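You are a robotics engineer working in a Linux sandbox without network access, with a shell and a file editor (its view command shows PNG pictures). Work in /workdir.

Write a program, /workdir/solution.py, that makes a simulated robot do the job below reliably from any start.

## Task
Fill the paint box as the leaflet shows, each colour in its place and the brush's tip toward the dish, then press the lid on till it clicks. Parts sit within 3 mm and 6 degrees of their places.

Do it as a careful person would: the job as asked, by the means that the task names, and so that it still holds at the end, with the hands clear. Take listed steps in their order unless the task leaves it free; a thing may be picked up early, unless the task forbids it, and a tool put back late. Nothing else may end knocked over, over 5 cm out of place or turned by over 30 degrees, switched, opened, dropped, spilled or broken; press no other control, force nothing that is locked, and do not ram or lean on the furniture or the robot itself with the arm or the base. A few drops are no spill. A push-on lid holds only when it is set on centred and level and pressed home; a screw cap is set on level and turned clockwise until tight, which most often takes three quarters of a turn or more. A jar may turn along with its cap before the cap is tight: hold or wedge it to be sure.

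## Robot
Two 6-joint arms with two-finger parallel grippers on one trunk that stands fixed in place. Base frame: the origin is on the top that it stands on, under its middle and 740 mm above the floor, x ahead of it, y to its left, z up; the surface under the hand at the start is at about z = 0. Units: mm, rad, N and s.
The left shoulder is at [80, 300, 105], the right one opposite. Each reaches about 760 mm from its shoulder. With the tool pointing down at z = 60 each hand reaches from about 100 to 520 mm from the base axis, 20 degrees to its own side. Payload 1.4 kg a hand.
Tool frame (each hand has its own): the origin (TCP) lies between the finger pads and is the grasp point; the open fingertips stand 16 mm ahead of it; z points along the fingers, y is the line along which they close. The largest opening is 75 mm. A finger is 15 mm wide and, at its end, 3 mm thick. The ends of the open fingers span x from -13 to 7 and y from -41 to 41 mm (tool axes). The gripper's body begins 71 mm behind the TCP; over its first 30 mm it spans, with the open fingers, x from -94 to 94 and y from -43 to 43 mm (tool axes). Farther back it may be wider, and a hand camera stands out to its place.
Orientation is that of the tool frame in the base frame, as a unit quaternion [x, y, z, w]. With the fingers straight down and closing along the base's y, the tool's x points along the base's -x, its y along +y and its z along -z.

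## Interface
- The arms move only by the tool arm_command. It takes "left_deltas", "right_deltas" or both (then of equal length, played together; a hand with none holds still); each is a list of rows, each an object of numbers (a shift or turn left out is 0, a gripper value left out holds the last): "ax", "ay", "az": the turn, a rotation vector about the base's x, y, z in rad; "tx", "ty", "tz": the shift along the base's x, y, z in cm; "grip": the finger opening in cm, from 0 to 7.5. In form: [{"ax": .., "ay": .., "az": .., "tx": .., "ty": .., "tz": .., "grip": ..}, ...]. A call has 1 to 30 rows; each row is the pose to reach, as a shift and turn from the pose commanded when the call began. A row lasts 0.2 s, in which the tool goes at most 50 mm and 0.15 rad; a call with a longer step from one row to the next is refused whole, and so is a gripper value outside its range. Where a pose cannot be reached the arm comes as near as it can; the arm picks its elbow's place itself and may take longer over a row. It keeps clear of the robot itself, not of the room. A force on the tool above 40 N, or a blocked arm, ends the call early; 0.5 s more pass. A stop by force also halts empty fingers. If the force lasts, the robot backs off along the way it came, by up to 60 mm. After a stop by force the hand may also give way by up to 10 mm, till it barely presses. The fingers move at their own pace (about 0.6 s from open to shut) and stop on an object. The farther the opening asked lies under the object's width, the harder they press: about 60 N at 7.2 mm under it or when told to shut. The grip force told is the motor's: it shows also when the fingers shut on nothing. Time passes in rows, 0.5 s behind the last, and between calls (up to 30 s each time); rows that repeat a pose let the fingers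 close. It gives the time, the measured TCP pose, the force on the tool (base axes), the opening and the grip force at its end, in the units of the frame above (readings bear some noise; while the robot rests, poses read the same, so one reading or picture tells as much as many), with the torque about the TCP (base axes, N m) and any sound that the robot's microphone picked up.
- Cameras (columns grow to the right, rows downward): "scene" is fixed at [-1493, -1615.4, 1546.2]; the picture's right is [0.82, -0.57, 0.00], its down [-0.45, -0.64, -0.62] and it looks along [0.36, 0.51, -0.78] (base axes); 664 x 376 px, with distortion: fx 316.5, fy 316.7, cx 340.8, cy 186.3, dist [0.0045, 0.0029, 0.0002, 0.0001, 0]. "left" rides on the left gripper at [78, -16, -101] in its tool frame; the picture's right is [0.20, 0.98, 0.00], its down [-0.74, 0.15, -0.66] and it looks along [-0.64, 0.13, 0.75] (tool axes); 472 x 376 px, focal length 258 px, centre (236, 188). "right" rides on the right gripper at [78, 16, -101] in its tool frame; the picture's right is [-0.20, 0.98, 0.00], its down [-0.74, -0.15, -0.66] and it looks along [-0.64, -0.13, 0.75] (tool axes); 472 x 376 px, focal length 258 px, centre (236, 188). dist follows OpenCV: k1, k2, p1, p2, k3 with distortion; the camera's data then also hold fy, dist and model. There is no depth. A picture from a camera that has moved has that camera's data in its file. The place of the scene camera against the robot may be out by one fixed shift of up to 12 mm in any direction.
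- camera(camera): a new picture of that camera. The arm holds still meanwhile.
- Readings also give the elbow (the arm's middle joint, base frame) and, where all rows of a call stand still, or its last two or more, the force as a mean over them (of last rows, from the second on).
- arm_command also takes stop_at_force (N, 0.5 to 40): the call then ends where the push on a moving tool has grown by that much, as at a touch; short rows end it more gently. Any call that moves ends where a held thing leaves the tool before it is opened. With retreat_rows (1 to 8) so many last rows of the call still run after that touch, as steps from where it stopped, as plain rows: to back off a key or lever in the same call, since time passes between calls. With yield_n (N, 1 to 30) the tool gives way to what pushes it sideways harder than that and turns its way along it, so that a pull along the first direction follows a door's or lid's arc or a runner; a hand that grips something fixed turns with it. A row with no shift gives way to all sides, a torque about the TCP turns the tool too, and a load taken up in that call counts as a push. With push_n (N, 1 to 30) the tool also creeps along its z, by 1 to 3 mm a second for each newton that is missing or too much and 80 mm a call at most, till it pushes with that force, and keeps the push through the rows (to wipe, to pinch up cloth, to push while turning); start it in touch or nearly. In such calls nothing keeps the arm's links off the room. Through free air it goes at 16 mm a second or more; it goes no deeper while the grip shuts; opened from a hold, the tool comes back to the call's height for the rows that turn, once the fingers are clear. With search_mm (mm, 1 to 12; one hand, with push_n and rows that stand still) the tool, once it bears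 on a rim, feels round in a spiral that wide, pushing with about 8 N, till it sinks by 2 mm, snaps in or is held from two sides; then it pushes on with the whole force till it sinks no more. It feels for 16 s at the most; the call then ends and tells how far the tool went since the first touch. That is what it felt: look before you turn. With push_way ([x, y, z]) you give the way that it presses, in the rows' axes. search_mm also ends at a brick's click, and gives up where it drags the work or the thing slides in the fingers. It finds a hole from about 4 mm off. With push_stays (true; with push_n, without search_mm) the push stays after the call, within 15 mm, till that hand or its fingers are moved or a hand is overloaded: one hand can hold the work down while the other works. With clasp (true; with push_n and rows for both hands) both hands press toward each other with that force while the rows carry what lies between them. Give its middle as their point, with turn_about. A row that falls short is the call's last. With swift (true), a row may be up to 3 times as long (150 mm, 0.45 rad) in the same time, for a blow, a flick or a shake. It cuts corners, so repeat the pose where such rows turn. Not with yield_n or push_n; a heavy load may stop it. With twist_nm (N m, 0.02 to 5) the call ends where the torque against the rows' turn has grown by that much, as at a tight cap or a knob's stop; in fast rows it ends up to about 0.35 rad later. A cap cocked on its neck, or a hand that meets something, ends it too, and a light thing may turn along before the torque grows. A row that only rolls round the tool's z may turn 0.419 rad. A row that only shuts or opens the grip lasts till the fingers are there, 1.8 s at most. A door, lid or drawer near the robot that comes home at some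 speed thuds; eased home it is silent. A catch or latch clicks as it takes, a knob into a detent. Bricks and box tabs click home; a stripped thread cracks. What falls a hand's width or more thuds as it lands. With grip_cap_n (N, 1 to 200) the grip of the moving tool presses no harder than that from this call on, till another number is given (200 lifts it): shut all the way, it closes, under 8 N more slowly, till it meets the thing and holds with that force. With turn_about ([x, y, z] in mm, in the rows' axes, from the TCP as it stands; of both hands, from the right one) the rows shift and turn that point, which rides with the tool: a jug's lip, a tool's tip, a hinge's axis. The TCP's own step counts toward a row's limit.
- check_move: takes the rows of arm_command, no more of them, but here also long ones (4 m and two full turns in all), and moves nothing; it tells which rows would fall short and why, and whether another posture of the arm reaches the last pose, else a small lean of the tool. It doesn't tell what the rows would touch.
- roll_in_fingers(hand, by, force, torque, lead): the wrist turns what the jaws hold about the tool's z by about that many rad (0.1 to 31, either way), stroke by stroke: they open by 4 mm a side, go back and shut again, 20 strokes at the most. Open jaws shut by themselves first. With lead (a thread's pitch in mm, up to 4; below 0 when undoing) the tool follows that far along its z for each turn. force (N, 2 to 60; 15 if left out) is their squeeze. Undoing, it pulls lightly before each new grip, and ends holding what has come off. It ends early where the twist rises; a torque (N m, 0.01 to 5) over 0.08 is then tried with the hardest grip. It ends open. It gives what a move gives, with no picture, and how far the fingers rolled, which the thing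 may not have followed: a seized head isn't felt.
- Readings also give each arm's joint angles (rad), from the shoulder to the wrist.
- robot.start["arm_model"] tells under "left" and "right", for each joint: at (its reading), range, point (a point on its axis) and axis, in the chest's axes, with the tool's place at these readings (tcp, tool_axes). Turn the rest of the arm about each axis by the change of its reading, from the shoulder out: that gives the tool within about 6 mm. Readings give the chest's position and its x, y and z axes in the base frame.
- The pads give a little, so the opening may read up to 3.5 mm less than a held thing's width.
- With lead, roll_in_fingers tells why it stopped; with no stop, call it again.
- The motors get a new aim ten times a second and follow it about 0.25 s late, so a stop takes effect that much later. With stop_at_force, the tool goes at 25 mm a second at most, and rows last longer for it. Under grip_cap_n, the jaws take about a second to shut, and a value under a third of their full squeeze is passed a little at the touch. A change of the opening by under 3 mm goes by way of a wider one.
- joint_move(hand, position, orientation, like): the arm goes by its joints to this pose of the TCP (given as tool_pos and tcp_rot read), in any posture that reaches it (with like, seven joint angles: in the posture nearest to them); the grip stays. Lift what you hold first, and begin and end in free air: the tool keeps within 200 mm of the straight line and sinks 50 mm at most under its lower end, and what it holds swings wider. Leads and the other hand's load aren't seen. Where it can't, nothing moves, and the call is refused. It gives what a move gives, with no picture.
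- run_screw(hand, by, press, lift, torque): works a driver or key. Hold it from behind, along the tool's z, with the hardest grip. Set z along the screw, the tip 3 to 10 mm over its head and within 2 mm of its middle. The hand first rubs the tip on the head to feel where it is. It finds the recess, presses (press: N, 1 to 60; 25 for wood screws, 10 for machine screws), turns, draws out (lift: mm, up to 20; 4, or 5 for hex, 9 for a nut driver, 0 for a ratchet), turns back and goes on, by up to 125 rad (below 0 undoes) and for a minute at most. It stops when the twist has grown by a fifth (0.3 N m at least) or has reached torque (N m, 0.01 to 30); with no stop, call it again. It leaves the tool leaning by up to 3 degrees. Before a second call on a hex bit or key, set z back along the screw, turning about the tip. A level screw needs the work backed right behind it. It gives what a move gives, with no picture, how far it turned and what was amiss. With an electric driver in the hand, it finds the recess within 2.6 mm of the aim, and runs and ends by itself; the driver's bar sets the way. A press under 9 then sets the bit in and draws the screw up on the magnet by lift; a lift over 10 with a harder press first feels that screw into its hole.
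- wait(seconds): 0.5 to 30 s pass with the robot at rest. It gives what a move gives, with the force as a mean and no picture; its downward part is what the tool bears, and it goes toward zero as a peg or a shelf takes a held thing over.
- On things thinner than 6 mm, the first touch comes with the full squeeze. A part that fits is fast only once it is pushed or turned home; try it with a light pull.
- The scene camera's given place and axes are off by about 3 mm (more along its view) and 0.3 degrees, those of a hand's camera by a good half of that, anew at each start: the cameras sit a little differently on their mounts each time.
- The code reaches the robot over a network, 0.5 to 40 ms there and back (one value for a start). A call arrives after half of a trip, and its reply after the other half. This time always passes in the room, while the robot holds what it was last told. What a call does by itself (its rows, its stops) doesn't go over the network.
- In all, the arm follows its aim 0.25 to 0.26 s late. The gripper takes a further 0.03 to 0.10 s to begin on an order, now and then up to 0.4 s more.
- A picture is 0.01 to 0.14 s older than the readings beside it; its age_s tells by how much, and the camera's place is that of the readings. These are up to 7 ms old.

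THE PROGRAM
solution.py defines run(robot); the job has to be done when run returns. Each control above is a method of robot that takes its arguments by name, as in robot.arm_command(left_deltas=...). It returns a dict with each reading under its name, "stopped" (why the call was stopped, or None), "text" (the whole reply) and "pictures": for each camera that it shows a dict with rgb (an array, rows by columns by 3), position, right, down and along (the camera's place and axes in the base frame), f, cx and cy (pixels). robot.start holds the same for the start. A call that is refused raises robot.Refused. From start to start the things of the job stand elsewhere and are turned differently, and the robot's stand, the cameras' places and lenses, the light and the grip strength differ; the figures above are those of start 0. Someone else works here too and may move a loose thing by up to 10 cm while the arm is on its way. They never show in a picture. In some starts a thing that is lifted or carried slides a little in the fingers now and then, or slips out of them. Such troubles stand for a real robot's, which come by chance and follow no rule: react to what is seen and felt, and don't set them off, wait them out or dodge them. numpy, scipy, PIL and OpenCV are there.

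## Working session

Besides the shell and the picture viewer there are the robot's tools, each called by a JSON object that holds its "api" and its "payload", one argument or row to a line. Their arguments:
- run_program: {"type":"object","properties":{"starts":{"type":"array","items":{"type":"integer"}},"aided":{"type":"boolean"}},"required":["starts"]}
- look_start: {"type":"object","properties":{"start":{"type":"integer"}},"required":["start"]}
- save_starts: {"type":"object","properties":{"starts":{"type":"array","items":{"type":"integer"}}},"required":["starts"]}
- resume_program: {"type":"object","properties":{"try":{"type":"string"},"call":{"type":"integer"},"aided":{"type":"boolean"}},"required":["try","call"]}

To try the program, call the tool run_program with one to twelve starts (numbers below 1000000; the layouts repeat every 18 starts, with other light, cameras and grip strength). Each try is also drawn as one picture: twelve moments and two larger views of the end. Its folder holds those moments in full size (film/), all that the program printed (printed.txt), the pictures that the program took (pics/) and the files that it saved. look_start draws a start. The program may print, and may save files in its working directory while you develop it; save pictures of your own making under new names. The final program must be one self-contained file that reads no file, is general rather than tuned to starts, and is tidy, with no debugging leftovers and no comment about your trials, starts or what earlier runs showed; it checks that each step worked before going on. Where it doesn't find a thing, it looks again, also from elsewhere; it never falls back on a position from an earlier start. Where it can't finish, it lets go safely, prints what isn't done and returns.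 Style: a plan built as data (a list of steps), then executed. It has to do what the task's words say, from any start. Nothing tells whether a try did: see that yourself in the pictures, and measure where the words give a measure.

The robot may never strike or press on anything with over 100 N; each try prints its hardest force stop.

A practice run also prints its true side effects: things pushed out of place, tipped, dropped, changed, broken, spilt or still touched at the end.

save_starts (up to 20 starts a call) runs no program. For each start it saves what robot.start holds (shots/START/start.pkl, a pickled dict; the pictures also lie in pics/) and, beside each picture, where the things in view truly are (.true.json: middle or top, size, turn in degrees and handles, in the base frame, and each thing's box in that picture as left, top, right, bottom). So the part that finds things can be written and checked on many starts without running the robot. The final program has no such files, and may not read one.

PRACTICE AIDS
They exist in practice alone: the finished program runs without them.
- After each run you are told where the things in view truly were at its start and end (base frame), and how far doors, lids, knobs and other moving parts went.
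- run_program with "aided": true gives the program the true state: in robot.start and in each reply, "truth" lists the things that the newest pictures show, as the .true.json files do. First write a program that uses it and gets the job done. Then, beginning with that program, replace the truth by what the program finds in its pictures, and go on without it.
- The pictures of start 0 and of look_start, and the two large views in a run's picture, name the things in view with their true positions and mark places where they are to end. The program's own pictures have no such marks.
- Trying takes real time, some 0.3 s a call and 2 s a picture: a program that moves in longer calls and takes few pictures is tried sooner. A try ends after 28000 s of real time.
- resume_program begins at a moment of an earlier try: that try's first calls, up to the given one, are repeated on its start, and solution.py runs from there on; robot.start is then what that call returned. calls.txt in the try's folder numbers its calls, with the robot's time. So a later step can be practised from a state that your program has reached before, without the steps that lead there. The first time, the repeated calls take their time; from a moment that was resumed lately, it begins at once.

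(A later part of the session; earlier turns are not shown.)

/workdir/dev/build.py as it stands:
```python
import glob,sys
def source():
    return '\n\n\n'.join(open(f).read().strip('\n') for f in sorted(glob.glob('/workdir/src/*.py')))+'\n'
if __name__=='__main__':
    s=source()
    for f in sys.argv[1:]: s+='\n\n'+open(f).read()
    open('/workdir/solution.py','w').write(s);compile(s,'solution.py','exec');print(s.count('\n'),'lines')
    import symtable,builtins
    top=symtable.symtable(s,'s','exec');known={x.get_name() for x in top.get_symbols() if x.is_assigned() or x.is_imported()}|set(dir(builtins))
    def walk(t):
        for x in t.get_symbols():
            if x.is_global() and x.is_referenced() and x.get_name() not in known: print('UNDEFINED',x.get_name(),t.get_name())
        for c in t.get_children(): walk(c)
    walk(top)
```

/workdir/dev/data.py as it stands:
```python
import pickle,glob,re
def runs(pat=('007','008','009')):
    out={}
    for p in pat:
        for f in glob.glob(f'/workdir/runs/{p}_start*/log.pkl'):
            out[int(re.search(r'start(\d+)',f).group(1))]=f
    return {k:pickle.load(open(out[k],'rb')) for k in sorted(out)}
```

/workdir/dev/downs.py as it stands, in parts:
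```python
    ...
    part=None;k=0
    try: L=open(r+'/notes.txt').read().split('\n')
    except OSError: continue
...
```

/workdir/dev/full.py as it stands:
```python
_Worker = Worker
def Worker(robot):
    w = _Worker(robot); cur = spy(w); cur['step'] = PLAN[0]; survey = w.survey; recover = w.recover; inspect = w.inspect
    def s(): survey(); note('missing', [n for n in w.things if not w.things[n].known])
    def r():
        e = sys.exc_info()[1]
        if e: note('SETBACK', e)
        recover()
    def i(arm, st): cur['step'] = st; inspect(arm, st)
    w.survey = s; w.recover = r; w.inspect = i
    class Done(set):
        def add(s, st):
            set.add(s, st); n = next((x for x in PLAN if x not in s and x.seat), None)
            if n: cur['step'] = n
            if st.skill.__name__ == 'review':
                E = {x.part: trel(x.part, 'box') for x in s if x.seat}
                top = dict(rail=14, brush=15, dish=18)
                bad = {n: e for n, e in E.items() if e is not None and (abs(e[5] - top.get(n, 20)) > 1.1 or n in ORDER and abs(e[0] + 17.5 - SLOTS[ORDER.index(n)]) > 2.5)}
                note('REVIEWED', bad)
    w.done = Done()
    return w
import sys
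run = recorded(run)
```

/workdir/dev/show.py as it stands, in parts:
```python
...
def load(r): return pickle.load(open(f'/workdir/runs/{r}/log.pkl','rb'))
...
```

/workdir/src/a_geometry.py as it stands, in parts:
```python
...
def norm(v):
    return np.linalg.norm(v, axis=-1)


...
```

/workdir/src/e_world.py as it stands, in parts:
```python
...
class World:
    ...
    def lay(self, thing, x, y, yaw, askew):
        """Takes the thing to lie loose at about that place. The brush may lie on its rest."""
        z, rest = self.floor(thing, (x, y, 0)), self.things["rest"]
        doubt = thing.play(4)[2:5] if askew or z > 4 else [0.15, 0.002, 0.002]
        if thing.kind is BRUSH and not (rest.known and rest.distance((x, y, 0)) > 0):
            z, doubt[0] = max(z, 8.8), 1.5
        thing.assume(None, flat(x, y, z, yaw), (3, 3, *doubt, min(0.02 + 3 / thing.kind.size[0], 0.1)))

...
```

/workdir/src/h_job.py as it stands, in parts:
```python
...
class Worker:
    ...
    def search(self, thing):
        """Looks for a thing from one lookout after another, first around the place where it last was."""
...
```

```bash
cd /workdir && cat src/b_shapes.py; cat src/d_view.py; ls runs | tr '\n' ' '
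```

```text
# ---------------------------------------------------------------- what the things look like

# Colours as they appear where the table reads (180, 180, 180).
PAINTS = dict(yellow=(205, 182, 55), orange=(195, 112, 52), red=(160, 50, 52), pink=(198, 133, 178),
              purple=(98, 68, 155), blue=(50, 79, 162), teal=(46, 129, 147), green=(68, 124, 72),
              brown=(94, 65, 50), black=(40, 41, 46), grey=(112, 119, 135))
COLOURS = dict(PAINTS, pine=(140, 121, 95), table=(150, 150, 150), shade=(100, 99, 98))
GLARES = (0, 16, 36)  # white that a glossy surface may add


class Outline:
    """Points along a thing's edges.

    An edge is (start, end, the side that is brighter, the side from which it shows or zero).
    With a radius, the edges are those of a rod along x and turn to face the eye.
    """

    def __init__(self, edges, channel="grey", step=2.0, radius=0.0):
        counts = [int(min(norm(b - a) / step, 12 + norm(b - a) / 8)) + 2 for a, b, _, _ in edges]
        a, b, self.bright, self.shows = (np.repeat(column, counts, 0) for column in zip(*edges))
        self.points = a + (b - a) * np.concatenate([np.linspace(0, 1, n) for n in counts])[:, None]
        self.along, self.channel, self.radius = unit(b - a), channel, radius
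        self.at_once = len(self.points) - self.shows.any(1).sum() / 2

    def facing(self, eye):
        """The outline's frame in the thing's, for an eye at that place."""
        if not self.radius:
            return np.eye(4)
        axis = Z * self.radius
        return pose(axis, rot(X * np.arctan2(-eye[1], eye[2] - self.radius))) @ pose(-axis)


def edge(a, b, bright, shows=0 * Z, trim=0.0):
    a, b = np.array(a, float), np.array(b, float)
    return a + unit(b - a) * trim, b - unit(b - a) * trim, bright, shows


def border(x0, x1, y0, y1, z, bright, shows, trim=1.5):
    """A level rectangle's edges. bright and shows: 1 for the outside, -1 for the inside."""
    sides = ((x0, y0, x1, y0, -Y), (x0, y1, x1, y1, Y), (x0, y0, x0, y1, -X), (x1, y0, x1, y1, X))
    return [edge((a, b, z), (c, d, z), out * bright, out * shows, trim) for a, b, c, d, out in sides]


def rim(x, y, z, bright, shows, trim=1.5):
    return border(-x, x, -y, y, z, bright, shows, trim)


def dark_block(x, y, z, trim):
    return rim(x, y, 0, 1, 1, trim) + rim(x, y, z, 1, -1, trim)


def recess(x0, x1, y0, y1, top, floor):
    return border(x0, x1, y0, y1, top, 1, 0, 2) + border(x0, x1, y0, y1, floor, -1, -1, 3.5)


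def fingers(gap):
    """The outline of the fingers in the tool frame."""
    edges = []
    for side in (1, -1):
        corners = [(7, 22, -52), (7, 6.7, -14.5), (7, 1.5, 14.5), (7, 0, 14.5), (-7, 0, 14.5), (-27, 0, -15)]
        shoulder, knee, nail, tip, heel, back = (corners + Y * gap / 2) * (1, side, 1)
        edges += [edge(shoulder, knee, Y * side, trim=2), edge(knee, nail, Y * side, trim=2)]
        if gap > 30:
            edges += [edge(tip, heel, -Y * side, trim=2), edge(heel, back, -Y * side, trim=2)]
    return Outline(edges)


def patch(x, y, z, step):
    """Points that fill a level rectangle with these half sides."""
    return grid(np.linspace(-x, x, int(2 * x / step) + 2), np.linspace(-y, y, int(2 * y / step) + 2), [z])


def ring(x, y, z, step):
    points = patch(x, y, z, step)
    return points[(abs(points[:, 0]) == x) | (abs(points[:, 1]) == y)]


@dataclass(eq=False)
class Kind:
    """A kind of thing. Its origin is in the middle of its underside."""
    size: tuple
    outline: Outline
    marks: tuple = ()  # a colour, points that have it, points that lack it
    period: float = np.pi  # the turn after which it looks the same
    blur: tuple = (0.12, 0.4, 0.002)  # what a fit is off by: across the view, along it, in turn
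    held: Outline = None  # what still shows in the shade of the fingers


SLOTS = 19.0 * (np.arange(10) - 4.5)
SHEET = pose((0, -96, 0), rot(X * np.radians(60)))

BOX = Kind((242, 56, 10.8),
           Outline(dark_block(121, 28, 6.2, 6) + rim(117.95, 24.66, 10.8, -1, 1, 5)
                   + recess(-114.8, 79.65, -5.9, 20.9, 10.8, 6.8) + recess(83.4, 114.3, -20.5, 20.5, 10.8, 6.8)
                   + recess(-107, 46.8, -20.6, -9.8, 10.8, 6.8)),
           ("brown", np.r_[ring(117, 24, 9, 10), patch(12, 7, 9, 7) + (64, -15, 0)], ring(127, 34, 9, 15)), 2 * np.pi)
LID = Kind((242, 56, 20.5), Outline(dark_block(121, 28, 20.2, 6) + rim(45.3, 13.4, 20.8, -1, 0)),
           ("brown", ring(115, 22, 20, 15), np.r_[ring(129, 38, 20, 30), patch(38, 7, 20, 8)]))
RAIL = Kind((193, 26, 8),
            Outline(sum((recess(x - 8.35, x + 8.35, -9.8, 9.8, 8, 4) for x in SLOTS), [])
                    + rim(96.5, 13, 8, -1, 1) + rim(96.5, 13, 0, 1, 1)),
            ("steel", patch(91, 8, 8, 12), ring(103, 20, 8, 12)))
PAN = Kind((16, 19, 11), Outline(rim(6.93, 8.44, 10.8, 1, 0, 1.2) + rim(8.14, 9.65, 11, -1, 0), "white", 1.5),
           blur=(0.1, 1.3, 0.01),
           held=Outline(rim(6.8, 8.3, 10.8, 1, 1, 2) + 2 * rim(8, 9.5, 0.9, -1, 1, 2), "white", 1))
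DISH = Kind((30, 40, 12), Outline(rim(14.75, 19.7, 11.5, -1, 0, 3), "white"),
            ("china", ring(12, 17, 12, 6), ring(19, 24, 12, 6)), blur=(0.2, 3.0, 0.01),
            held=Outline(2 * rim(15, 20, 1.3, -1, 1, 3), "white", 1))
HANDLE = -22 * X  # the middle of the brush's handle
BRUSH = Kind((152, 9, 9),
             Outline([edge((-70, 4.22 * side, 4.5), (28, 4.22 * side, 4.5), Y * side) for side in (1, -1)]
                     + 4 * [edge((x, -1.2, z), (x, 1.2, z), X * side)
                            for x, z, side in ((-77.3, 4.5, -1), (33.5, 7.5, 1))], "unred", radius=4.5),
             ("lacquer", patch(51, 1, 13, 6) + HANDLE, ring(62, 11, 13, 8) + HANDLE), 2 * np.pi, (0.3, 3.0, 0.01))
TRAY = Kind((175, 135, 11), Outline(dark_block(87.5, 67.5, 9, 10), "cool"),
            ("pine", ring(78, 58, 8, 15), ring(95, 75, 8, 15)), blur=(0.8, 3.0, 0.02))
REST = Kind((88, 28, 12), None)
LEAFLET = Kind((420, 193, 265), None,  # known by the three brown lids in its lowest row
               ("brown", carry(SHEET, grid(np.add.outer((-185, -105, -52, 28, 81, 165), (0, 11, 22)).flat, [52], [0])),
                carry(SHEET, np.r_[grid((-203, -67, 67, 125, 145, 203), [52], [0]),
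                                   grid(range(-180, 60, 30), [84], [0]),
                                   grid(range(-50, 190, 30), [18], [0])])), 2 * np.pi)
# ---------------------------------------------------------------- pictures


def hue(rgb):
    """Colour features in which brightness counts little."""
    logs = np.log(np.asarray(rgb, np.float32) / 180 + 0.08)
    return logs - 0.7 * logs.mean(-1, keepdims=True)


def nearest(rgb, colours):
    """The index of the nearest of these colours."""
    known = hue([np.add(colour, glare) for colour in colours.values() for glare in GLARES])
    return ((known ** 2).sum(1) - 2 * hue(np.maximum(rgb, 0)) @ known.T).argmin(-1) // len(GLARES)


@dataclass
class Fit:
    T: np.ndarray  # the thing in the camera's frame
    information: np.ndarray  # how firmly the edges fix it
    pull: np.ndarray  # where the edges alone would take it, times the information
    share: float  # of the visible outline, how much lies on an edge of the picture
    extent: float  # how much of the outline is visible


class View:
    """A picture of a hand camera, with the state of the arm that took it."""

    def __init__(self, picture, hand):
        self.hand, self.joints, self.gap = hand, (hand.linkage.q, hand.linkage.play), hand.gap
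        self.rgb = picture["rgb"].astype(np.float32)
        self.focal, self.middle = picture["f"], np.array([picture["cx"], picture["cy"]]) - 0.5
        red, green, blue = np.moveaxis(self.rgb + 8, 2, 0)
        self.channels = dict(grey=self.rgb.mean(2), white=self.rgb.min(2), cool=200 * (blue / red) ** 2,
                             unred=200 * ((green + 30) / (red + 30)) ** 2)
        self.gripper = self.gripper_mask()

    def gripper_mask(self):
        finger = ([(7, 0, 15), (7, 1.5, 15), (-7, 0, 15), (-7, 1.5, 15), (7, 0, -15), (7, 7, -15), (-27, 0, -15)],
                  [(7, 0, -15), (7, 7, -15), (-27, 0, -15), (8, 24, -54), (8, 24, -72), (8, 0, -72), (-60, 0, -72),
                   (-45, 0, -38), (-45, 15, -60)])
        slide = [(6, -38, -62), (6, 22, -62), (6, -38, -80), (6, 22, -80), (-50, -38, -62)]
        hulls = [(part + Y * self.gap / 2) * (1, side, 1) for part in finger for side in (1, -1)]
        hulls += [(slide + Y * self.gap / 2) * (1, self.hand.sign, 1), grid((-8, -60), (-48, 48), (-69, -110))]
        mask = np.zeros(self.rgb.shape[:2], np.uint8)
        for hull in hulls:
            corners = self.pixels(carry(inverse(self.hand.camera.T), hull))
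            cv2.fillConvexPoly(mask, cv2.convexHull(corners.round().astype(np.int32)), 1)
        return cv2.dilate(mask, np.ones((5, 5), np.uint8)) > 0

    def pixels(self, points):
        return points[..., :2] / np.maximum(points[..., 2:], 1) * self.focal + self.middle

    def ground(self, pixels, z):
        """Where these pixels lie at that height, in the base frame."""
        camera = self.hand.camera.pose()
        rays = np.insert((pixels - self.middle) / self.focal, 2, 1, -1) @ camera[:3, :3].T
        return camera[:3, 3] + rays * (z - camera[2, 3]) / np.minimum(rays[..., 2:], -1e-3)

    def shows(self, pixels, past_gripper=True):
        column, row = np.moveaxis(pixels.round().astype(int), -1, 0)
        height, width = self.gripper.shape
        inside = (column > 2) & (row > 2) & (column < width - 3) & (row < height - 3)
        return inside & ~(past_gripper & self.gripper[row * inside, column * inside])

    def overlooks(self, points):
        """Which points of the base frame lie in the picture, and not behind the hand or its load."""
        camera, load = self.hand.camera.pose(), self.hand.load
        shown = self.shows(self.pixels(carry(inverse(camera), points)))
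        return shown & ~load.hides(camera[:3, 3], points) if load else shown

    @staticmethod
    def sample(image, pixels):
        return cv2.remap(image, pixels.astype(np.float32), None, cv2.INTER_CUBIC, borderMode=cv2.BORDER_REPLICATE)

    @cached_property
    def on_table(self):
        places = self.ground(np.dstack(np.indices(self.gripper.shape)[::-1]), PAN.size[2])[..., :2]
        return ((places > AREA[0]) & (places < AREA[1])).all(2) & ~self.gripper

    @cached_property
    def tint(self):
        """The picture with the light divided out, by the colour of the bare table nearby."""
        logs = np.log(self.rgb + 8)
        light = logs.mean(2)
        cast = logs - light[..., None]
        warmth = cast[..., 0] - cast[..., 2]
        area = self.on_table if self.on_table.any() else ~self.gripper
        pale = area & (light >= np.percentile(light[area], 40))
        pale &= warmth <= np.percentile(warmth[pale], 60)
        bare = area & (norm(cast - np.median(cast[pale], 0)) < 0.09) & (light > np.median(light[pale]) - 0.6)
        sums = np.dstack([self.rgb, np.ones_like(light)]) * (bare[..., None] + np.float32(1e-6))
        sums = cv2.resize(sums, None, fx=1 / 8, fy=1 / 8, interpolation=cv2.INTER_AREA)
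        sums = cv2.GaussianBlur(sums, (0, 0), 2) + 0.02 * cv2.GaussianBlur(sums, (0, 0), 8) + 1e-4 * sums.mean((0, 1))
        return 180 * self.rgb / (1 + cv2.resize(sums[..., :3] / sums[..., 3:], light.shape[::-1]))

    @cached_property
    def labels(self):
        return np.vstack([nearest(band, COLOURS) for band in np.array_split(self.tint, 16)]).astype(np.uint8)

    def colour_map(self, colour):
        """From 0 to 1: how far each pixel has that colour."""
        if colour == "china":
            return np.clip((self.tint[..., 2] - 150) / 70, 0, 1)
        if colour == "steel":
            return np.clip(self.tint[..., 2] / (self.tint[..., 0] + 1) * 10 - 10.7, 0, 1)
        if colour == "lacquer":
            red, green, blue = np.moveaxis(self.tint, 2, 0)
            return np.clip((red - green - abs(green - blue)) / (red + 20) / 0.15 - 1, 0, 1)
        return (self.labels == list(COLOURS).index(colour)).astype(np.float32)

    def blobs(self, paint):
        """The middles of all patches of that paint that are as large as a pan."""
        mask = (self.colour_map(paint) * self.on_table).astype(np.uint8)
        _, _, boxes, middles = cv2.connectedComponentsWithStats(mask)
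        found = []
        for (x, y, w, h, count), middle in zip(boxes[1:], middles[1:]):
            if count > 25 and self.shows(grid((x, x + w), (y, y + h))).all():
                a, b, c = self.ground(middle + [(0, 0), (1, 0), (0, 1)], PAN.size[2])
                if 120 < count * norm(np.cross(b - a, c - a)) < 450 and count > 0.35 * w * h:
                    found.append(middle)
        return found

    def trace(self, outline, T, visible):
        """The visible outline at T: its points, their pixels and the way to their brighter side."""
        F = outline.facing(inverse(T)[:3, 3])
        points, U = outline.points[visible], T @ F
        pixels = self.pixels(carry(U, points))
        across = unit(self.pixels(carry(U, points + outline.along[visible])) - pixels)[:, ::-1] * (1, -1)
        brighter = self.pixels(carry(U, points + outline.bright[visible])) - pixels
        return carry(F, points), pixels, across * np.sign((brighter * across).sum(1, keepdims=True))

    def slopes(self, points, T, ways):
        """How far each point's pixel goes along its way for a step of the pose T."""
        seen = carry(T, points)
        shift = (np.c_[ways, -(ways * seen[:, :2]).sum(1) / seen[:, 2]] * self.focal / seen[:, 2:]) @ T[:3, :3]
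        return np.c_[shift, np.cross(points, shift)]

    def nearest_edges(self, channel, pixels, ways, reach):
        """From each pixel along its way: the place of a near rise in brightness, and its weight."""
        steps = np.arange(-reach - 1, reach + 1.01, 0.5)
        lines = pixels[:, None] + steps[:, None] * ways[:, None]
        aside = ways[:, None, ::-1] * (1, -1)
        values = sum(self.sample(self.channels[channel], lines + k * aside) for k in (-1.2, 0, 1.2)) / 3
        rise, steps = values[:, 2:] - values[:, :-2], steps[1:-1]
        contrast = np.maximum(rise, 0) / (abs(values[:, 1:-1]) + 25)
        peaks = (rise[:, 1:-1] >= rise[:, :-2]) & (rise[:, 1:-1] > rise[:, 2:])
        merit = peaks * (np.sqrt(contrast) * np.exp(-0.8 * (steps / reach) ** 2))[:, 1:-1]
        i, k = np.arange(len(pixels)), merit.argmax(1) + 1
        a, b, c = rise[i, k - 1], rise[i, k], rise[i, k + 1]
        distance = steps[k] + 0.5 * np.clip(0.5 * (a - c) / np.minimum(a - 2 * b + c, -1e-6), -1, 1)
        return pixels + distance[:, None] * ways, np.clip((contrast[i, k] - 0.015) / 0.06, 0, 1) * merit.any(1)

    def alignments(self, outline, T, visible, reach, turn):
        """The three poses within reach pixels and that turn of T at which the outline meets the most edges."""
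        down, right = np.gradient(cv2.GaussianBlur(np.log(self.channels[outline.channel] + 25), (0, 0), 0.9))
        scale = ~self.gripper / (np.hypot(right, down) + 0.04)
        right, down = np.pad(right * scale, reach), np.pad(down * scale, reach)
        shifts = np.arange(-reach, reach + 1)
        middle = pose(outline.points[visible].mean(0))
        chosen = np.flatnonzero(visible)[::visible.sum() // 150 + 1]
        angles = np.linspace(-turn, turn, 2 * int(turn / 0.02) + 1) * (turn > 0.02)
        turned, merits = [T @ middle @ flat(0, 0, 0, angle) @ inverse(middle) for angle in angles], []
        for U in turned:
            _, pixels, ways = self.trace(outline, U, chosen)
            inside = self.shows(pixels)
            (column, row), ways = pixels[inside].round().astype(int).T + reach, ways[inside]
            at = row[:, None, None] + shifts[:, None], column[:, None, None] + shifts
            merits.append(np.tensordot(ways[:, 0], right[at], 1) + np.tensordot(ways[:, 1], down[at], 1))
        merits, seen = np.array(merits), (T @ middle)[:3, 3]
        for _ in range(3):
            i, row, column = np.unravel_index(merits.argmax(), merits.shape)
            yield swung(seen, seen + np.r_[shifts[[column, row]], 0] * seen[2] / self.focal) @ turned[i]
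            merits[:, np.hypot(shifts[:, None] - shifts[row], shifts - shifts[column]) < 3.5] = -np.inf

    def fit(self, outline, T, visible, expected, doubt, reaches):
        """Draws the outline from T onto the picture's edges. It is expected at a pose with that covariance.

        A seventh unknown is how far bright areas bleed into dark ones.
        """
        prior, bleed = block_diag(np.linalg.inv(doubt), 1 / 0.15 ** 2), 0.0
        for reach in reaches:
            points, pixels, ways = self.trace(outline, T, visible)
            found, strength = self.nearest_edges(outline.channel, pixels, ways, reach)
            for width in (0.8, 0.45, 0.3):
                misses = ((found - self.pixels(carry(T, points))) * ways).sum(1) - bleed
                slopes = np.c_[self.slopes(points, T, ways), np.ones(len(points))]
                weighed = slopes.T * strength / (1 + (misses / (reach * width)) ** 2) ** 2 / 0.5 ** 2
                information, pull = weighed @ slopes, weighed @ misses
                step = np.linalg.solve(information + prior, pull + prior @ np.r_[offset(T, expected), -bleed])
                T, bleed = nudged(T, step[:6]), bleed + step[6]
        met = (abs(misses - slopes @ step) < 0.7) & (strength > 0.15)
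        crosswise = abs(outline.along[visible, 1]) > 0.7
        pull -= information @ step
        through_bleed = information[:6, 6] / (information[6, 6] + prior[6, 6])
        return Fit(T, information[:6, :6] - np.outer(through_bleed, information[6, :6]),
                   pull[:6] - through_bleed * (pull[6] - prior[6, 6] * bleed),
                   min(met.mean(), (met[crosswise].sum() + 4) / (crosswise.sum() + 4)), len(points) / outline.at_once)
002_start1 003_start0 004_start1 004_start19 004_start5 004_start9 005_start1 005_start19 005_start5 006_start0 006_start1 006_start2 007_start0 007_start1 008_start10 008_start11 008_start12 008_start13 008_start2 008_start3 008_start4 008_start5 008_start6 008_start7 008_start8 008_start9 009_start14 009_start15 009_start16 009_start17 009_start18 009_start19 010_start13 010_start16 011_start0 011_start1 012_start1 012_start15 012_start5 013_start1 013_start15 013_start3 013_start8 014_start3 015_start0 015_start1 015_start2 015_start3 016_start0 016_start1 016_start13 016_start14 016_start2 016_start3 016_start4 016_start7 017_start0 017_start1 017_start13 017_start14 017_start2 017_start3 017_start4 017_start7 018_start0 018_start1 018_start2 019_start7 020_start0 020_start1 020_start13 020_start14 020_start2 020_start7 021_start0 022_start14 023_start10 023_start11 023_start3 023_start4 023_start5 023_start6 023_start8 023_start9 024_start3 024_start36 024_start37 024_start38 024_start43 024_start48 024_start49 024_start50 024_start51 024_start52 024_start53 024_start6 025_start36 025_start37 025_start43 025_start48 025_start49 025_start51 025_start52 025_start53 026_start40 026_start41 026_start44 026_start45 026_start46 026_start47 026_start53 026_start69 027_start45 027_start49 027_start61 027_start63 027_start65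 027_start66 027_start68 027_start70 028_start54 028_start55 028_start56 028_start57 028_start60 028_start63 028_start68 028_start70 029_start58 029_start59 029_start61 029_start62 029_start63 029_start64 029_start67 029_start81 030_start1008 030_start1009 030_start1010 030_start1011 030_start1012 030_start1013 031_start1008 031_start108 031_start72 031_start90 032_start1008 032_start108 032_start126 032_start144 032_start72 032_start90 033_start1 033_start3 033_start4 033_start5 034_start10 034_start1008 034_start108 034_start126 034_start2 034_start90 035_start100 035_start162 035_start180 035_start74 035_start78 035_start82 035_start86 035_start92 036_start10 036_start1008 036_start110 036_start162 036_start180 036_start74 036_start90 036_start92 037_start1014 037_start1015 037_start1016 037_start1017 037_start1018 037_start1019 037_start1020 037_start1021 038_start1022 038_start1023 038_start1024 038_start1025 038_start1026 038_start1027 038_start1028 038_start1029 038_start1030 038_start1031 
```

```bash
cd /workdir && grep -H missing runs/02[4-9]*/notes.txt runs/03*/notes.txt 2>/dev/null | grep -v "\[\]" | sed 's/runs.//; s/notes.txt//' ; grep -l missing runs/02[4-9]*/notes.txt runs/03*/notes.txt | wc -l; grep -H "pick black" runs/*start{15,51,69}/notes.txt; sed -n 1,30p src/a_geometry.py; grep -n "AREA" src/*.py | head -3; python3 - <<'E'
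import pickle
L=pickle.load(open('/workdir/dev/lay.pkl','rb'))
for i in range(18):
    d=dict(L[i]); print(i,[(k,[round(x) for x in v['centre'][:2]],round(v['yaw'])) for k,v in d.items() if 'tray' in k])
E
```

```text
024_start3/:60 missing ['grey']
024_start38/:60 missing ['blue']
024_start43/:60 missing ['yellow']
025_start36/:60 missing ['yellow']
025_start43/:60 missing ['yellow']
028_start54/:61 missing ['yellow']
028_start56/:61 missing ['blue']
029_start61/:61 missing ['yellow']
031_start1008/:61 missing ['yellow']
031_start108/:61 missing ['yellow']
031_start72/:61 missing ['yellow']
031_start90/:61 missing ['yellow']
032_start1008/:61 missing ['yellow']
032_start108/:61 missing ['yellow']
032_start126/:61 missing ['yellow']
032_start144/:61 missing ['yellow']
032_start72/:61 missing ['yellow']
032_start90/:61 missing ['yellow']
035_start162/:61 missing ['yellow']
035_start180/:61 missing ['yellow']
035_start74/:61 missing ['blue']
035_start92/:61 missing ['blue']
58
runs/025_start51/notes.txt:566 pick black left direct cost 2.9 grasp 0.0 19 35.0 [184. 601.  -0.]
runs/025_start51/notes.txt:593 pick black left RELAY cost 0.2 grasp 0.0 16 32.0 [185. 601.  -0.]
runs/025_start51/notes.txt:603 pick black left direct cost 0.8 grasp 0.7 19 35.0 [186. 596.  -0.]
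runs/025_start51/notes.txt:632 pick black left direct cost 0.9 grasp 0.7 19 35.0 [187. 593.   1.]
runs/025_start51/notes.txt:656 pick black left direct cost 1.7 grasp 0.0 19 35.0 [187. 592.   2.]
runs/025_start51/notes.txt:677 pick black left direct cost 2.6 grasp 1.5 19 35.0 [186. 592.   2.]
runs/025_start51/notes.txt:711 pick black left direct cost 2.9 grasp 1.5 19 35.0 [186. 592.   2.]
runs/025_start51/notes.txt:738 pick black left direct cost 3.9 grasp 0.7 19 35.0 [187. 592.   2.]
runs/025_start51/notes.txt:765 pick black left RELAY cost 0.8 grasp 0.7 16 32.0 [186. 594.   2.]
runs/025_start51/notes.txt:798 pick black left direct cost 0.0 grasp 0.0 19 35.0 [317. 398.  -0.]
runs/026_start69/notes.txt:621 pick black left RELAY cost 0.2 grasp 0.0 16 32.0 [185. 600.  -0.]
runs/026_start69/notes.txt:651 pick black left direct cost 0.0 grasp 0.0 19 35.0 [316. 395.  -0.]
import itertools
from collections import Counter, defaultdict, deque
from contextlib import suppress
from dataclasses import dataclass, replace
from functools import cache, cached_property

import cv2
import numpy as np
from scipy.linalg import block_diag
from scipy.spatial.transform import Rotation

# ---------------------------------------------------------------- geometry (mm, rad)

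X, Y, Z = np.eye(3)
DOWN = np.diag([-1.0, 1.0, -1.0])
AREA = np.array([(-20, -520), (720, 780)])  # the corners of the part of the table that is searched


def norm(v):
    return np.linalg.norm(v, axis=-1)


def unit(v):
    return v / np.maximum(norm(v), 1e-9)[..., None]


def rot(vector):
    return cv2.Rodrigues(np.asarray(vector, float))[0]


src/a_geometry.py:16:AREA = np.array([(-20, -520), (720, 780)])  # the corners of the part of the table that is searched
src/d_view.py:78:        return ((places > AREA[0]) & (places < AREA[1])).all(2) & ~self.gripper
src/d_view.py:92:        sums = cv2.resize(sums, None, fx=1 / 8, fy=1 / 8, interpolation=cv2.INTER_AREA)
0 [('paint pan tray', [299, 390], -90), ('paint pan trayR', [200, -96], -90)]
1 [('paint pan tray', [277, 378], -90), ('paint pan trayR', [299, -100], -90)]
2 [('paint pan tray', [299, 390], -90), ('paint pan trayR', [299, -100], -90)]
3 [('paint pan tray', [249, 440], -90), ('paint pan trayR', [249, -50], -90)]
4 [('paint pan tray', [249, 340], -90), ('paint pan trayR', [262, -166], -81)]
5 [('paint pan tray', [299, 390], -90), ('paint pan trayR', [299, -100], -90)]
6 [('paint pan tray', [299, 390], -90)]
7 [('paint pan tray', [244, 413], -82), ('paint pan trayR', [299, -100], -90)]
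8 [('paint pan tray', [259, 398], -100), ('paint pan trayR', [259, -133], -82)]
9 [('paint pan tray', [299, 390], -90), ('paint pan trayR', [341, -118], -86)]
10 [('paint pan tray', [199, 340], -90), ('paint pan trayR', [199, -150], -90)]
11 [('paint pan trayR', [299, -150], -90), ('paint pan tray', [222, 371], -64)]
12 [('paint pan tray', [249, 490], -90), ('paint pan trayR', [249, 0], -90)]
13 [('paint pan tray', [299, 390], -90), ('paint pan trayR', [338, -104], -107)]
14 [('paint pan tray', [284, 288], -62), ('paint pan trayR', [277, -223], -83)]
15 [('paint pan tray', [187, 499], -75), ('paint pan trayR', [272, -26], -71)]
16 [('paint pan tray', [299, 290], -90), ('paint pan trayR', [299, -200], -90)]
17 [('paint pan tray', [299, 390], -90), ('paint pan trayR', [294, -129], -86)]
```

```bash
cd /workdir && cat dev/lib.py; cat > /tmp/t1.py <<'E'
import pickle,glob,numpy as np,re,sys
L=pickle.load(open('/workdir/dev/lay.pkl','rb'))
from multiprocessing import Pool
def one(f):
    try: d=pickle.load(open(f,'rb'))
    except Exception as e: return f+' '+str(e)
    s=int(re.search(r'start(\d+)',f)[1]);T=[v for k,v in dict(L[s%18]).items() if 'tray' in k]
    st=[l['state'] for l in d['log'] if 'state' in l and 'box' in l['state']['poses']]
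    if not st: return None
    out=f.split('/')[-2]+f' L{s%18}'
    for S in (st[0],st[-1]):
      for n in ('one tray','other tray'):
        P=S['poses'].get(n)
        if P is None: out+=' none';continue
        e=min(np.linalg.norm(P[:2,3]-t['centre'][:2]) for t in T)
        out+=f' {e:.0f}'+(f'({P[0,3]:.0f},{P[1,3]:.0f},{np.degrees(np.arctan2(P[1,0],P[0,0])):.0f})' if e>15 else '')
      out+=' |'
    return out
with Pool(6) as p:
    for o in p.map(one,sorted(glob.glob('/workdir/runs/02[4-9]*/log.pkl')+glob.glob('/workdir/runs/03*/log.pkl'))):
        if o: print(o)
E
python3 /tmp/t1.py; df -h /workdir | tail -1; nproc
```

```text
import os;os.environ['OMP_NUM_THREADS']='1';os.environ['OPENBLAS_NUM_THREADS']='1'
import sys,time;sys.path.insert(0,'/workdir/dev')
import build
_s=build.source();_f=f'/tmp/sol_{os.getpid()}.py';open(_f,'w').write(_s);exec(compile(_s,_f,'exec'))
from data import *
from mont import montage,plot
cv2.setNumThreads(1)
np.set_printoptions(precision=2,suppress=True,linewidth=180)
TRUE={'leaflet':'paint box leaflet','lid':'paint box lid','box':'paint box','rail':'pan rail','one tray':'paint pan tray','other tray':'paint pan trayR','brush':'paint brush','dish':'mixing dish',**{p:p+' paint pan' for p in PAINTS}}
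def tpose(t): return flat(*t['centre'][:2],t['foot_top_z'][0],np.radians(t['yaw']))
def tname(t): return t['name']+('R' if 'tray' in t['name'] and t['centre'][1]<150 else '')
def replay(d,tags=None):
    """belief, world, hands, start views, generator of (entry, view)"""
    B=Belief();H={s:Hand(B,d['start'],s) for s in('left','right')};W=World(B)
    S=[View(d['start']['pictures'][s],H[s]) for s in H]
    def gen():
        n=0
        for e in d['log']:
            for m in d['mov'][n:e['nmov']]: H[m['side']].read(m['read'])
            n=e['nmov']
            if tags is None or e['tag'] in tags: yield e,View(e['pic'],H[e['side']])
    return B,W,H,S,gen()
def canvas(v,k=2,g=.7):
    return cv2.resize((255*(v.rgb[...,::-1]/255)**g).astype(np.uint8),None,fx=k,fy=k,interpolation=cv2.INTER_CUBIC)
def dots(im,px,c,k=2,r=1):
    for p in px: cv2.circle(im,tuple(((p+.5)*k-.5).round().astype(int).tolist()),r,c,-1)
def pmap(f,xs):
    import multiprocessing as mp
    with mp.get_context('fork').Pool(2) as p: return p.map(f,xs,1)
def overlay(W,v,k=1,names=None):
    im=canvas(v,k)
    for n,t in W.things.items():
        if t.known and t.kind.outline and (names is None or n in names):
            T=t.seen_from(v.hand.camera)[0];vis=W.visible(v,t,T)
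            if vis.any(): dots(im,v.trace(t.outline,T,vis)[1],(0,255,0),k,k//2)
    return im[::-1,::-1]
024_start3 L3 3 18(232,445,91) | 3 15(234,444,91) |
024_start38 L2 1 8 | 1 9 |
024_start43 L7 6 3 | 8 1 |
024_start50 L14 10 3 | 11 3 |
024_start6 L6 484(303,-94,91) 13 | 484(303,-94,91) 12 |
025_start36 L0 4 5 | 6 5 |
025_start37 L1 5 7 | 4 7 |
025_start43 L7 7 2 | 7 1 |
025_start48 L12 13 8 | 13 12 |
025_start49 L13 10 28(274,402,93) | 10 27(275,403,93) |
025_start51 L15 4 7 | 5 8 |
025_start52 L16 14 14 | 14 14 |
025_start53 L17 16(281,-138,92) 10 | 15(282,-139,93) 8 |
026_start40 L4 12 8 | 13 9 |
026_start41 L5 8 12 | 8 12 |
026_start44 L8 4 3 | 6 3 |
026_start45 L9 9 5 | 10 3 |
026_start46 L10 10 13 | 10 14 |
026_start47 L11 9 9 | 10 10 |
026_start53 L17 16(281,-138,93) 8 | 15(282,-138,93) 8 |
026_start69 L15 5 4 | 5 6 |
027_start45 L9 9 4 | 9 3 |
027_start63 L9 11 3 | 10 3 |
027_start68 L14 7 3 | 9 4 |
028_start54 L0 5 10 | 6 5 |
028_start55 L1 4 7 | 5 7 |
028_start56 L2 1 8 | 1 9 |
028_start57 L3 3 14 | 4 15(235,445,91) |
028_start60 L6 484(303,-94,91) 13 | 484(303,-94,91) 13 |
028_start63 L9 12 3 | 11 2 |
028_start68 L14 10 3 | 10 3 |
028_start70 L16 15 14 | 14 14 |
029_start58 L4 13 8 | 13 9 |
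029_start59 L5 9 13 | 10 13 |
029_start61 L7 5 1 | 7 0 |
029_start62 L8 4 1 | 6 1 |
029_start63 L9 11 4 | 11 2 |
029_start64 L10 10 14 | 10 14 |
029_start67 L13 11 27(274,400,93) | 11 27(275,401,93) |
029_start81 L9 11 2 | 10 2 |
031_start1008 L0 5 7 | 4 5 |
031_start108 L0 4 5 | 5 4 |
031_start72 L0 5 8 | 5 5 |
031_start90 L0 4 5 | 4 4 |
032_start1008 L0 4 5 | 4 4 |
032_start108 L0 5 5 | 5 5 |
032_start126 L0 5 6 | 6 4 |
032_start144 L0 5 6 | 5 4 |
032_start72 L0 5 6 | 4 5 |
032_start90 L0 5 5 | 5 4 |
035_start100 L10 9 14 | 9 14 |
035_start162 L0 5 5 | 5 4 |
035_start180 L0 4 9 | 8 5 |
035_start74 L2 2 6 | 2 9 |
035_start78 L6 485(303,-95,91) 12 | 484(303,-94,91) 12 |
035_start82 L10 9 14 | 10 15(213,334,87) |
035_start86 L14 10 3 | 15(292,-226,98) 5 |
035_start92 L2 2 8 | 2 9 |
/dev/vda        252G   16G   66G  20% /
2
```

```bash
cd /workdir && echo 'PLAN[:] = [s for s in PLAN[:-3] if s.part in ("box", "rail", "black")]' > dev/black.py && python3 dev/build.py dev/rec.py dev/full.py dev/black.py && tail -3 solution.py; cat runs/038_start1023/printed.txt | tail -5
```

```text
2073 lines


PLAN[:] = [s for s in PLAN[:-3] if s.part in ("box", "rail", "black")]
Stopped, as the black is not between the fingers. Not done: put in black, put in brush, put in dish, review box, put in lid, press home lid.
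```

{"api": "run_program", "payload": {
  "starts": [1023,87],
  "aided": true
}}

```text
start 1023: the program ran to its end; ended at 721 s after 606 calls; force stops 0; side effects: none; picture: runs/039_start1023/film.png
truly, at the start (base frame, mm): paint box middle [310.0, 226.0, 5.0], turned -88.0 degrees; pan rail middle [379.0, 260.0, 4.0], turned -90.0 degrees; blue paint pan middle [406.0, 350.0, 6.0], turned 160.0 degrees; teal paint pan middle [424.0, 523.0, 6.0], turned 173.0 degrees; black paint pan middle [177.0, 600.0, 6.0], turned -166.0 degrees; mixing dish middle [462.0, -57.0, 6.0], turned 157.0 degrees; paint brush middle [473.0, 410.0, 13.0], turned -82.0 degrees; paint box lid middle [450.0, 185.0, 10.0], turned -97.0 degrees; brush rest middle [470.0, 432.0, 6.0], turned -82.0 degrees; paint box leaflet middle [617.0, 198.0, 133.0], turned -89.0 degrees; grey paint pan middle [226.0, 457.0, 10.0], turned -68.0 degrees; paint pan tray middle [187.0, 499.0, 6.0], turned -75.0 degrees; paint pan tray middle [272.0, -26.0, 6.0], turned -71.0 degrees
truly, at the end (base frame, mm): paint box middle [309.0, 226.0, 5.0], turned -88.0 degrees; pan rail middle [316.0, 243.0, 10.0], turned -88.0 degrees; yellow paint pan middle [327.0, 525.0, 6.0], turned 170.0 degrees; teal paint pan middle [424.0, 523.0, 6.0], turned 173.0 degrees; black paint pan middle [156.0, 671.0, 6.0], turned -171.0 degrees; mixing dish middle [462.0, -57.0, 6.0], turned 157.0 degrees; paint brush middle [473.0, 410.0, 13.0], turned -82.0 degrees; paint box lid middle [450.0, 185.0, 10.0], turned -97.0 degrees; grey paint pan middle [178.0, 552.0, 10.0], turned 24.0 degrees; paint pan tray middle [161.0, 573.0, 6.0], turned -81.0 degrees; paint pan tray middle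 [272.0, -26.0, 6.0], turned -71.0 degrees
Stopped, as the black is not between the fingers. Not done: put in black.
calls 606 pics 106 cpu 59

start 87: the program ran to its end; ended at 225 s after 183 calls; force stops 0; side effects: none; picture: runs/039_start87/film.png
truly, at the start (base frame, mm): paint box middle [310.0, 226.0, 5.0], turned -88.0 degrees; pan rail middle [379.0, 260.0, 4.0], turned -90.0 degrees; blue paint pan middle [406.0, 350.0, 6.0], turned 160.0 degrees; teal paint pan middle [424.0, 523.0, 6.0], turned 173.0 degrees; paint brush middle [473.0, 410.0, 13.0], turned -82.0 degrees; paint box lid middle [450.0, 185.0, 10.0], turned -97.0 degrees; brush rest middle [470.0, 432.0, 6.0], turned -82.0 degrees; paint box leaflet middle [617.0, 198.0, 133.0], turned -89.0 degrees; paint pan tray middle [187.0, 499.0, 6.0], turned -75.0 degrees; paint pan tray middle [272.0, -26.0, 6.0], turned -71.0 degrees
truly, at the end (base frame, mm): paint box middle [308.0, 226.0, 5.0], turned -88.0 degrees; pan rail middle [315.0, 244.0, 10.0], turned -88.0 degrees; pink paint pan middle [241.0, 164.0, 6.0], turned 4.0 degrees; purple paint pan middle [301.0, 25.0, 10.0], turned -71.0 degrees; blue paint pan middle [406.0, 350.0, 6.0], turned 160.0 degrees; brown paint pan middle [393.0, -5.0, 6.0], turned 34.0 degrees; black paint pan middle [318.0, 159.0, 15.0], turned 92.0 degrees; mixing dish middle [462.0, -57.0, 6.0], turned 157.0 degrees; paint brush middle [473.0, 410.0, 13.0], turned -82.0 degrees; paint box lid middle [450.0, 185.0, 10.0], turned -97.0 degrees; paint pan tray middle [187.0, 499.0, 6.0], turned -75.0 degrees; brush rest middle [470.0, 432.0, 6.0], turned -82.0 degrees; paint pan tray middle [272.0, -26.0, 6.0], turned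 -71.0 degrees
The paint box is filled and its lid has clicked shut.
calls 183 pics 45 cpu 22
```

```bash
cd /workdir && head -40 runs/039_start1023/notes.txt | cut -c1-200; echo; cat runs/039_start87/notes.txt | cut -c1-200; python3 - <<'E'
import pickle,numpy as np
for r in ('1023','87'):
    d=pickle.load(open(f'/workdir/runs/039_start{r}/log.pkl','rb'))
    k=0
    for i,l in enumerate(d['log']):
        if 'state' in l and 'box' in l['state']['poses']:
            S=l['state'];k+=1
            if k>22: break
            print(r,i,[(n,S['poses'][n][:3,3].round().tolist(),round(np.degrees(np.arctan2(S['poses'][n][1,0],S['poses'][n][0,0]))),S['seen'].get(n)) for n in ('one tray','other tray','black') if n in S['poses']])
E
cat dev/show.py
```

```text
61 missing ['other tray']
66 REVIEWED {}
71 pick rail left direct cost 0.0 grasp 0.0 26 42.0 [381. 255.  -0.]
101   aimed BRR [-0.4 -1.2  7.8 -1.6  0.4 -0. ]
104   down BRR [ 0.1  0.5  0.4 -0.   0.  -0. ] F 6.3 [-16.7   7.6   6.    0.    0.   14. ]
112   inspected BRR (-0.1, array([-0.1, -0.2, -0.4,  0.4, -0.1,  0. ])) [-16.7   7.6   6.    0.    0.   14. ]
117 pick black left direct cost 0.0 grasp 0.0 19 35.0 [183. 600.   0.]
127 SETBACK the black is not between the fingers
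135 pick black left direct cost 1.2 grasp 0.7 19 35.0 [184. 599.   0.]
147 SETBACK the black is not between the fingers
155 pick black left direct cost 1.7 grasp 0.7 19 35.0 [183. 601.   1.]
166 SETBACK the black is not between the fingers
174 pick black left direct cost 2.5 grasp 0.0 19 35.0 [182. 603.   1.]
186 SETBACK the black is not between the fingers
194 pick black left direct cost 3.5 grasp 1.5 19 35.0 [181. 606.   1.]
204 SETBACK the black is not between the fingers
212 pick black left direct cost 4.0 grasp 1.5 19 35.0 [181. 608.   1.]
222 SETBACK the black is not between the fingers
230 pick black left direct cost 3.5 grasp 0.0 19 35.0 [180. 610.   2.]
244 SETBACK the black is not between the fingers
252 pick black left direct cost 3.2 grasp 0.7 19 35.0 [179. 613.   2.]
262 SETBACK the black is not between the fingers
270 pick black left direct cost 3.2 grasp 0.7 19 35.0 [178. 614.   1.]
281 SETBACK the black is not between the fingers
289 pick black left direct cost 3.5 grasp 0.0 19 35.0 [176. 620.   2.]
299 SETBACK the black is not between the fingers
307 pick black left direct cost 4.0 grasp 1.5 19 35.0 [176. 623.   2.]
317 SETBACK the black is not between the fingers
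325 pick black left direct cost 4.0 grasp 1.5 19 35.0 [176. 625.   1.]
340 SETBACK the black is not between the fingers
348 pick black left direct cost 3.5 grasp 0.0 19 35.0 [174. 627.   2.]
361 SETBACK the black is not between the fingers
369 pick black left direct cost 3.2 grasp 0.7 19 35.0 [173. 631.   2.]
380 SETBACK the black is not between the fingers
388 pick black left direct cost 3.2 grasp 0.7 19 35.0 [172. 633.   2.]
401 SETBACK the black is not between the fingers
409 pick black left direct cost 3.5 grasp 0.0 19 35.0 [171. 638.   2.]
426 SETBACK the black is not between the fingers
434 pick black left direct cost 4.0 grasp 1.5 19 35.0 [170. 642.   2.]
446 SETBACK the black is not between the fingers

61 missing []
66 REVIEWED {}
71 pick rail left direct cost 0.0 grasp 0.0 26 42.0 [381. 255.   0.]
100   aimed BRR [-0.2 -0.9  7.  -1.7  0.8 -0. ]
104   down BRR [ 0.3  0.5  0.5 -0.2  0.3 -0. ] F 6.0 [-17.8   6.6   6.    0.    0.   15. ]
114   inspected BRR (-0.2, array([-0.2,  0.1, -0.4,  0.4, -0.1,  0. ])) [-17.7   7.6   6.    0.    0.   14. ]
117 pick black left RELAY cost 0.0 grasp 0.0 16 32.0 [184. 601.   0.]
140 aside [317. 407.  -0.]
145 pick black left direct cost 0.0 grasp 0.0 19 35.0 [317. 407.  -0.]
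166   aimed BRB [ 0.6  0.8  6.5  1.2 -0.4 -0.2]
169   down BR- [-0.1 -0.7 -0.4  0.1  0.4 -0.2] F 2.1 [67.3  7.7  9.   0.   1.  20. ]
177   inspected BRB (0.6, array([-0. , -0.4,  0.5, -0.6, -0.3, -0.1])) [67.3  7.7  9.   0.   0.  20. ]
1023 64 [('one tray', [270.0, -29.0, -0.0], 107, None), ('black', [182.0, 600.0, 0.0], 13, None)]
1023 65 [('one tray', [270.0, -30.0, -0.0], 107, None), ('black', [182.0, 600.0, 0.0], 13, None)]
1023 73 [('one tray', [270.0, -30.0, -0.0], 107, None), ('black', [183.0, 600.0, 0.0], 13, None)]
1023 75 [('one tray', [270.0, -30.0, -0.0], 107, True), ('black', [183.0, 600.0, 0.0], 12, None)]
1023 78 [('one tray', [270.0, -30.0, -0.0], 107, True), ('black', [183.0, 600.0, 0.0], 12, None)]
1023 83 [('one tray', [270.0, -30.0, -0.0], 107, None), ('black', [183.0, 600.0, 0.0], 12, None)]
1023 85 [('one tray', [270.0, -30.0, -0.0], 107, None), ('black', [183.0, 600.0, 0.0], 12, None)]
1023 95 [('one tray', [270.0, -30.0, -0.0], 107, None), ('black', [183.0, 600.0, 0.0], 12, None)]
1023 98 [('one tray', [270.0, -30.0, 0.0], 107, None), ('black', [183.0, 600.0, 0.0], 12, None)]
1023 100 [('one tray', [270.0, -30.0, 0.0], 107, None), ('black', [183.0, 600.0, 0.0], 12, None)]
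1023 103 [('one tray', [270.0, -30.0, 0.0], 107, None), ('black', [183.0, 600.0, 0.0], 12, None)]
1023 107 [('one tray', [270.0, -30.0, 0.0], 107, None), ('black', [183.0, 600.0, 0.0], 12, None)]
1023 111 [('one tray', [271.0, -30.0, 0.0], 107, None), ('black', [183.0, 600.0, 0.0], 12, None)]
1023 119 [('one tray', [271.0, -30.0, 0.0], 107, None), ('black', [184.0, 600.0, 0.0], 13, True)]
1023 121 [('one tray', [271.0, -30.0, 0.0], 107, None), ('black', [184.0, 600.0, 0.0], 13, True)]
1023 124 [('one tray', [271.0, -30.0, 0.0], 107, None), ('black', [184.0, 599.0, 0.0], 13, True)]
1023 137 [('one tray', [271.0, -30.0, 0.0], 107, None), ('black', [183.0, 601.0, 1.0], 13, True)]
1023 139 [('one tray', [271.0, -30.0, 0.0], 107, None), ('black', [183.0, 601.0, 1.0], 13, True)]
1023 144 [('one tray', [271.0, -30.0, 0.0], 107, None), ('black', [183.0, 601.0, 1.0], 13, True)]
1023 157 [('one tray', [271.0, -30.0, 0.0], 107, None), ('black', [182.0, 603.0, 1.0], 13, True)]
1023 159 [('one tray', [271.0, -30.0, 0.0], 107, None), ('black', [182.0, 603.0, 1.0], 13, True)]
1023 163 [('one tray', [271.0, -30.0, 0.0], 107, None), ('black', [182.0, 603.0, 1.0], 13, True)]
87 64 [('one tray', [270.0, -30.0, -0.0], 107, None), ('other tray', [191.0, 497.0, -0.0], 104, None), ('black', [183.0, 601.0, 0.0], 11, None)]
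87 65 [('one tray', [270.0, -30.0, -0.0], 107, None), ('other tray', [191.0, 497.0, -0.0], 104, None), ('black', [183.0, 601.0, 0.0], 11, None)]
87 73 [('one tray', [270.0, -30.0, -0.0], 107, True), ('other tray', [191.0, 497.0, -0.0], 104, None), ('black', [183.0, 601.0, 0.0], 11, None)]
87 75 [('one tray', [271.0, -30.0, -0.0], 107, True), ('other tray', [191.0, 497.0, -0.0], 104, None), ('black', [183.0, 601.0, 0.0], 11, None)]
87 81 [('one tray', [271.0, -30.0, 0.0], 107, True), ('other tray', [191.0, 497.0, -0.0], 104, None), ('black', [183.0, 601.0, 0.0], 11, None)]
87 86 [('one tray', [271.0, -30.0, 0.0], 107, None), ('other tray', [191.0, 497.0, -0.0], 104, None), ('black', [183.0, 601.0, 0.0], 11, None)]
87 88 [('one tray', [271.0, -30.0, 0.0], 107, None), ('other tray', [191.0, 497.0, -0.0], 104, None), ('black', [183.0, 601.0, 0.0], 11, None)]
87 93 [('one tray', [271.0, -30.0, 0.0], 107, None), ('other tray', [191.0, 497.0, -0.0], 104, None), ('black', [183.0, 601.0, 0.0], 11, None)]
87 96 [('one tray', [271.0, -30.0, 0.0], 107, None), ('other tray', [191.0, 497.0, -0.0], 104, None), ('black', [183.0, 601.0, 0.0], 11, None)]
87 99 [('one tray', [271.0, -30.0, 0.0], 107, None), ('other tray', [191.0, 497.0, -0.0], 104, None), ('black', [183.0, 601.0, 0.0], 11, None)]
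87 103 [('one tray', [271.0, -31.0, 0.0], 107, None), ('other tray', [191.0, 497.0, -0.0], 104, None), ('black', [183.0, 601.0, 0.0], 11, None)]
87 109 [('one tray', [271.0, -30.0, 0.0], 107, None), ('other tray', [191.0, 497.0, -0.0], 104, None), ('black', [184.0, 601.0, 0.0], 11, None)]
87 113 [('one tray', [271.0, -31.0, 0.0], 107, None), ('other tray', [191.0, 497.0, -0.0], 104, None), ('black', [184.0, 601.0, 0.0], 11, None)]
87 119 [('one tray', [271.0, -31.0, 0.0], 107, None), ('other tray', [191.0, 498.0, -0.0], 104, True), ('black', [184.0, 600.0, 0.0], 12, True)]
87 121 [('one tray', [271.0, -30.0, 0.0], 107, None), ('other tray', [192.0, 499.0, -0.0], 104, True), ('black', [183.0, 600.0, 0.0], 13, True)]
87 126 [('one tray', [271.0, -30.0, 0.0], 107, None), ('other tray', [191.0, 499.0, -0.0], 104, True), ('black', [184.0, 600.0, 0.0], 13, True)]
87 133 [('one tray', [271.0, -31.0, 0.0], 107, None), ('other tray', [192.0, 499.0, 0.0], 104, True), ('black', [320.0, 408.0, 46.0], 0, True)]
87 139 [('one tray', [271.0, -31.0, 0.0], 107, None), ('other tray', [192.0, 499.0, 0.0], 104, True), ('black', [317.0, 407.0, -0.0], 0, True)]
87 147 [('one tray', [271.0, -31.0, 0.0], 107, None), ('other tray', [191.0, 499.0, 0.0], 104, True), ('black', [316.0, 408.0, -0.0], 0, True)]
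87 149 [('one tray', [271.0, -31.0, 0.0], 107, None), ('other tray', [192.0, 499.0, 0.0], 104, None), ('black', [316.0, 408.0, -0.0], 0, True)]
87 152 [('one tray', [271.0, -31.0, 0.0], 107, None), ('other tray', [192.0, 499.0, 0.0], 104, None), ('black', [316.0, 408.0, -0.0], 0, True)]
87 157 [('one tray', [271.0, -31.0, 0.0], 107, True), ('other tray', [192.0, 499.0, -0.0], 104, None), ('black', [319.0, 155.0, 55.0], -88, True)]
# show.py run idx... : crops of logged pictures (nearest at or before idx) with believed outlines; env K scale, FULL=1
import sys;sys.path.insert(0,'/workdir/dev')
from lib import *
def load(r): return pickle.load(open(f'/workdir/runs/{r}/log.pkl','rb'))
def restore(d,i):
    while 'state' not in d['log'][i]: i-=1
    e=d['log'][i];s=e['state'];B=Belief();h=Hand(B,d['start'],s['side']);W=World(B);h.gap=s['gap'];h.camera.T=s['mount'];h.tool.T=inverse(h.linkage.T)@s['cam']@inverse(s['mount'])
    B.P*=0;h.place=lambda *a:None
    for n,T in s['poses'].items(): W.things[n].assume(None,T,[.5,.5,.5,.01,.01,.01]);W.things[n].known=True
    if s.get('load'): W.things[s['load']].attach(h.tool)
    return i,s,W,View(e['o']['pictures'][s['side']],h)
if __name__=='__main__':
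    ims=[];lab=[];full=os.environ.get('FULL');k=int(os.environ.get('K',1 if full else 3))
    for a in sys.argv[1:]:
        if '_' in a: d=load(a);continue
        i,s,W,v=restore(d,min(int(a),len(d['log']))-1);im=overlay(W,v,k,None if not os.environ.get('RAW') else [])
        ims.append(im if full else im[130*k:300*k,155*k:317*k]);lab.append(f"{i+1} "+' '.join(f"{n}:{s['seen'].get(n)}" for n in s['need']))
        for n in s['need']:
            t=W.things[n];f=W.match(v,t) if t.known else None
            if not s['seen'].get(n): print(i+1,n,s['seen'].get(n),f and (round(f.share,2),round(f.extent,2),W.paint_of(v,f.T),offset(t.seen_from(v.hand.camera)[0],f.T)))
    cv2.imwrite('/tmp/a.png',montage(ims,min(len(ims),1950//ims[0].shape[1]),lab))
```

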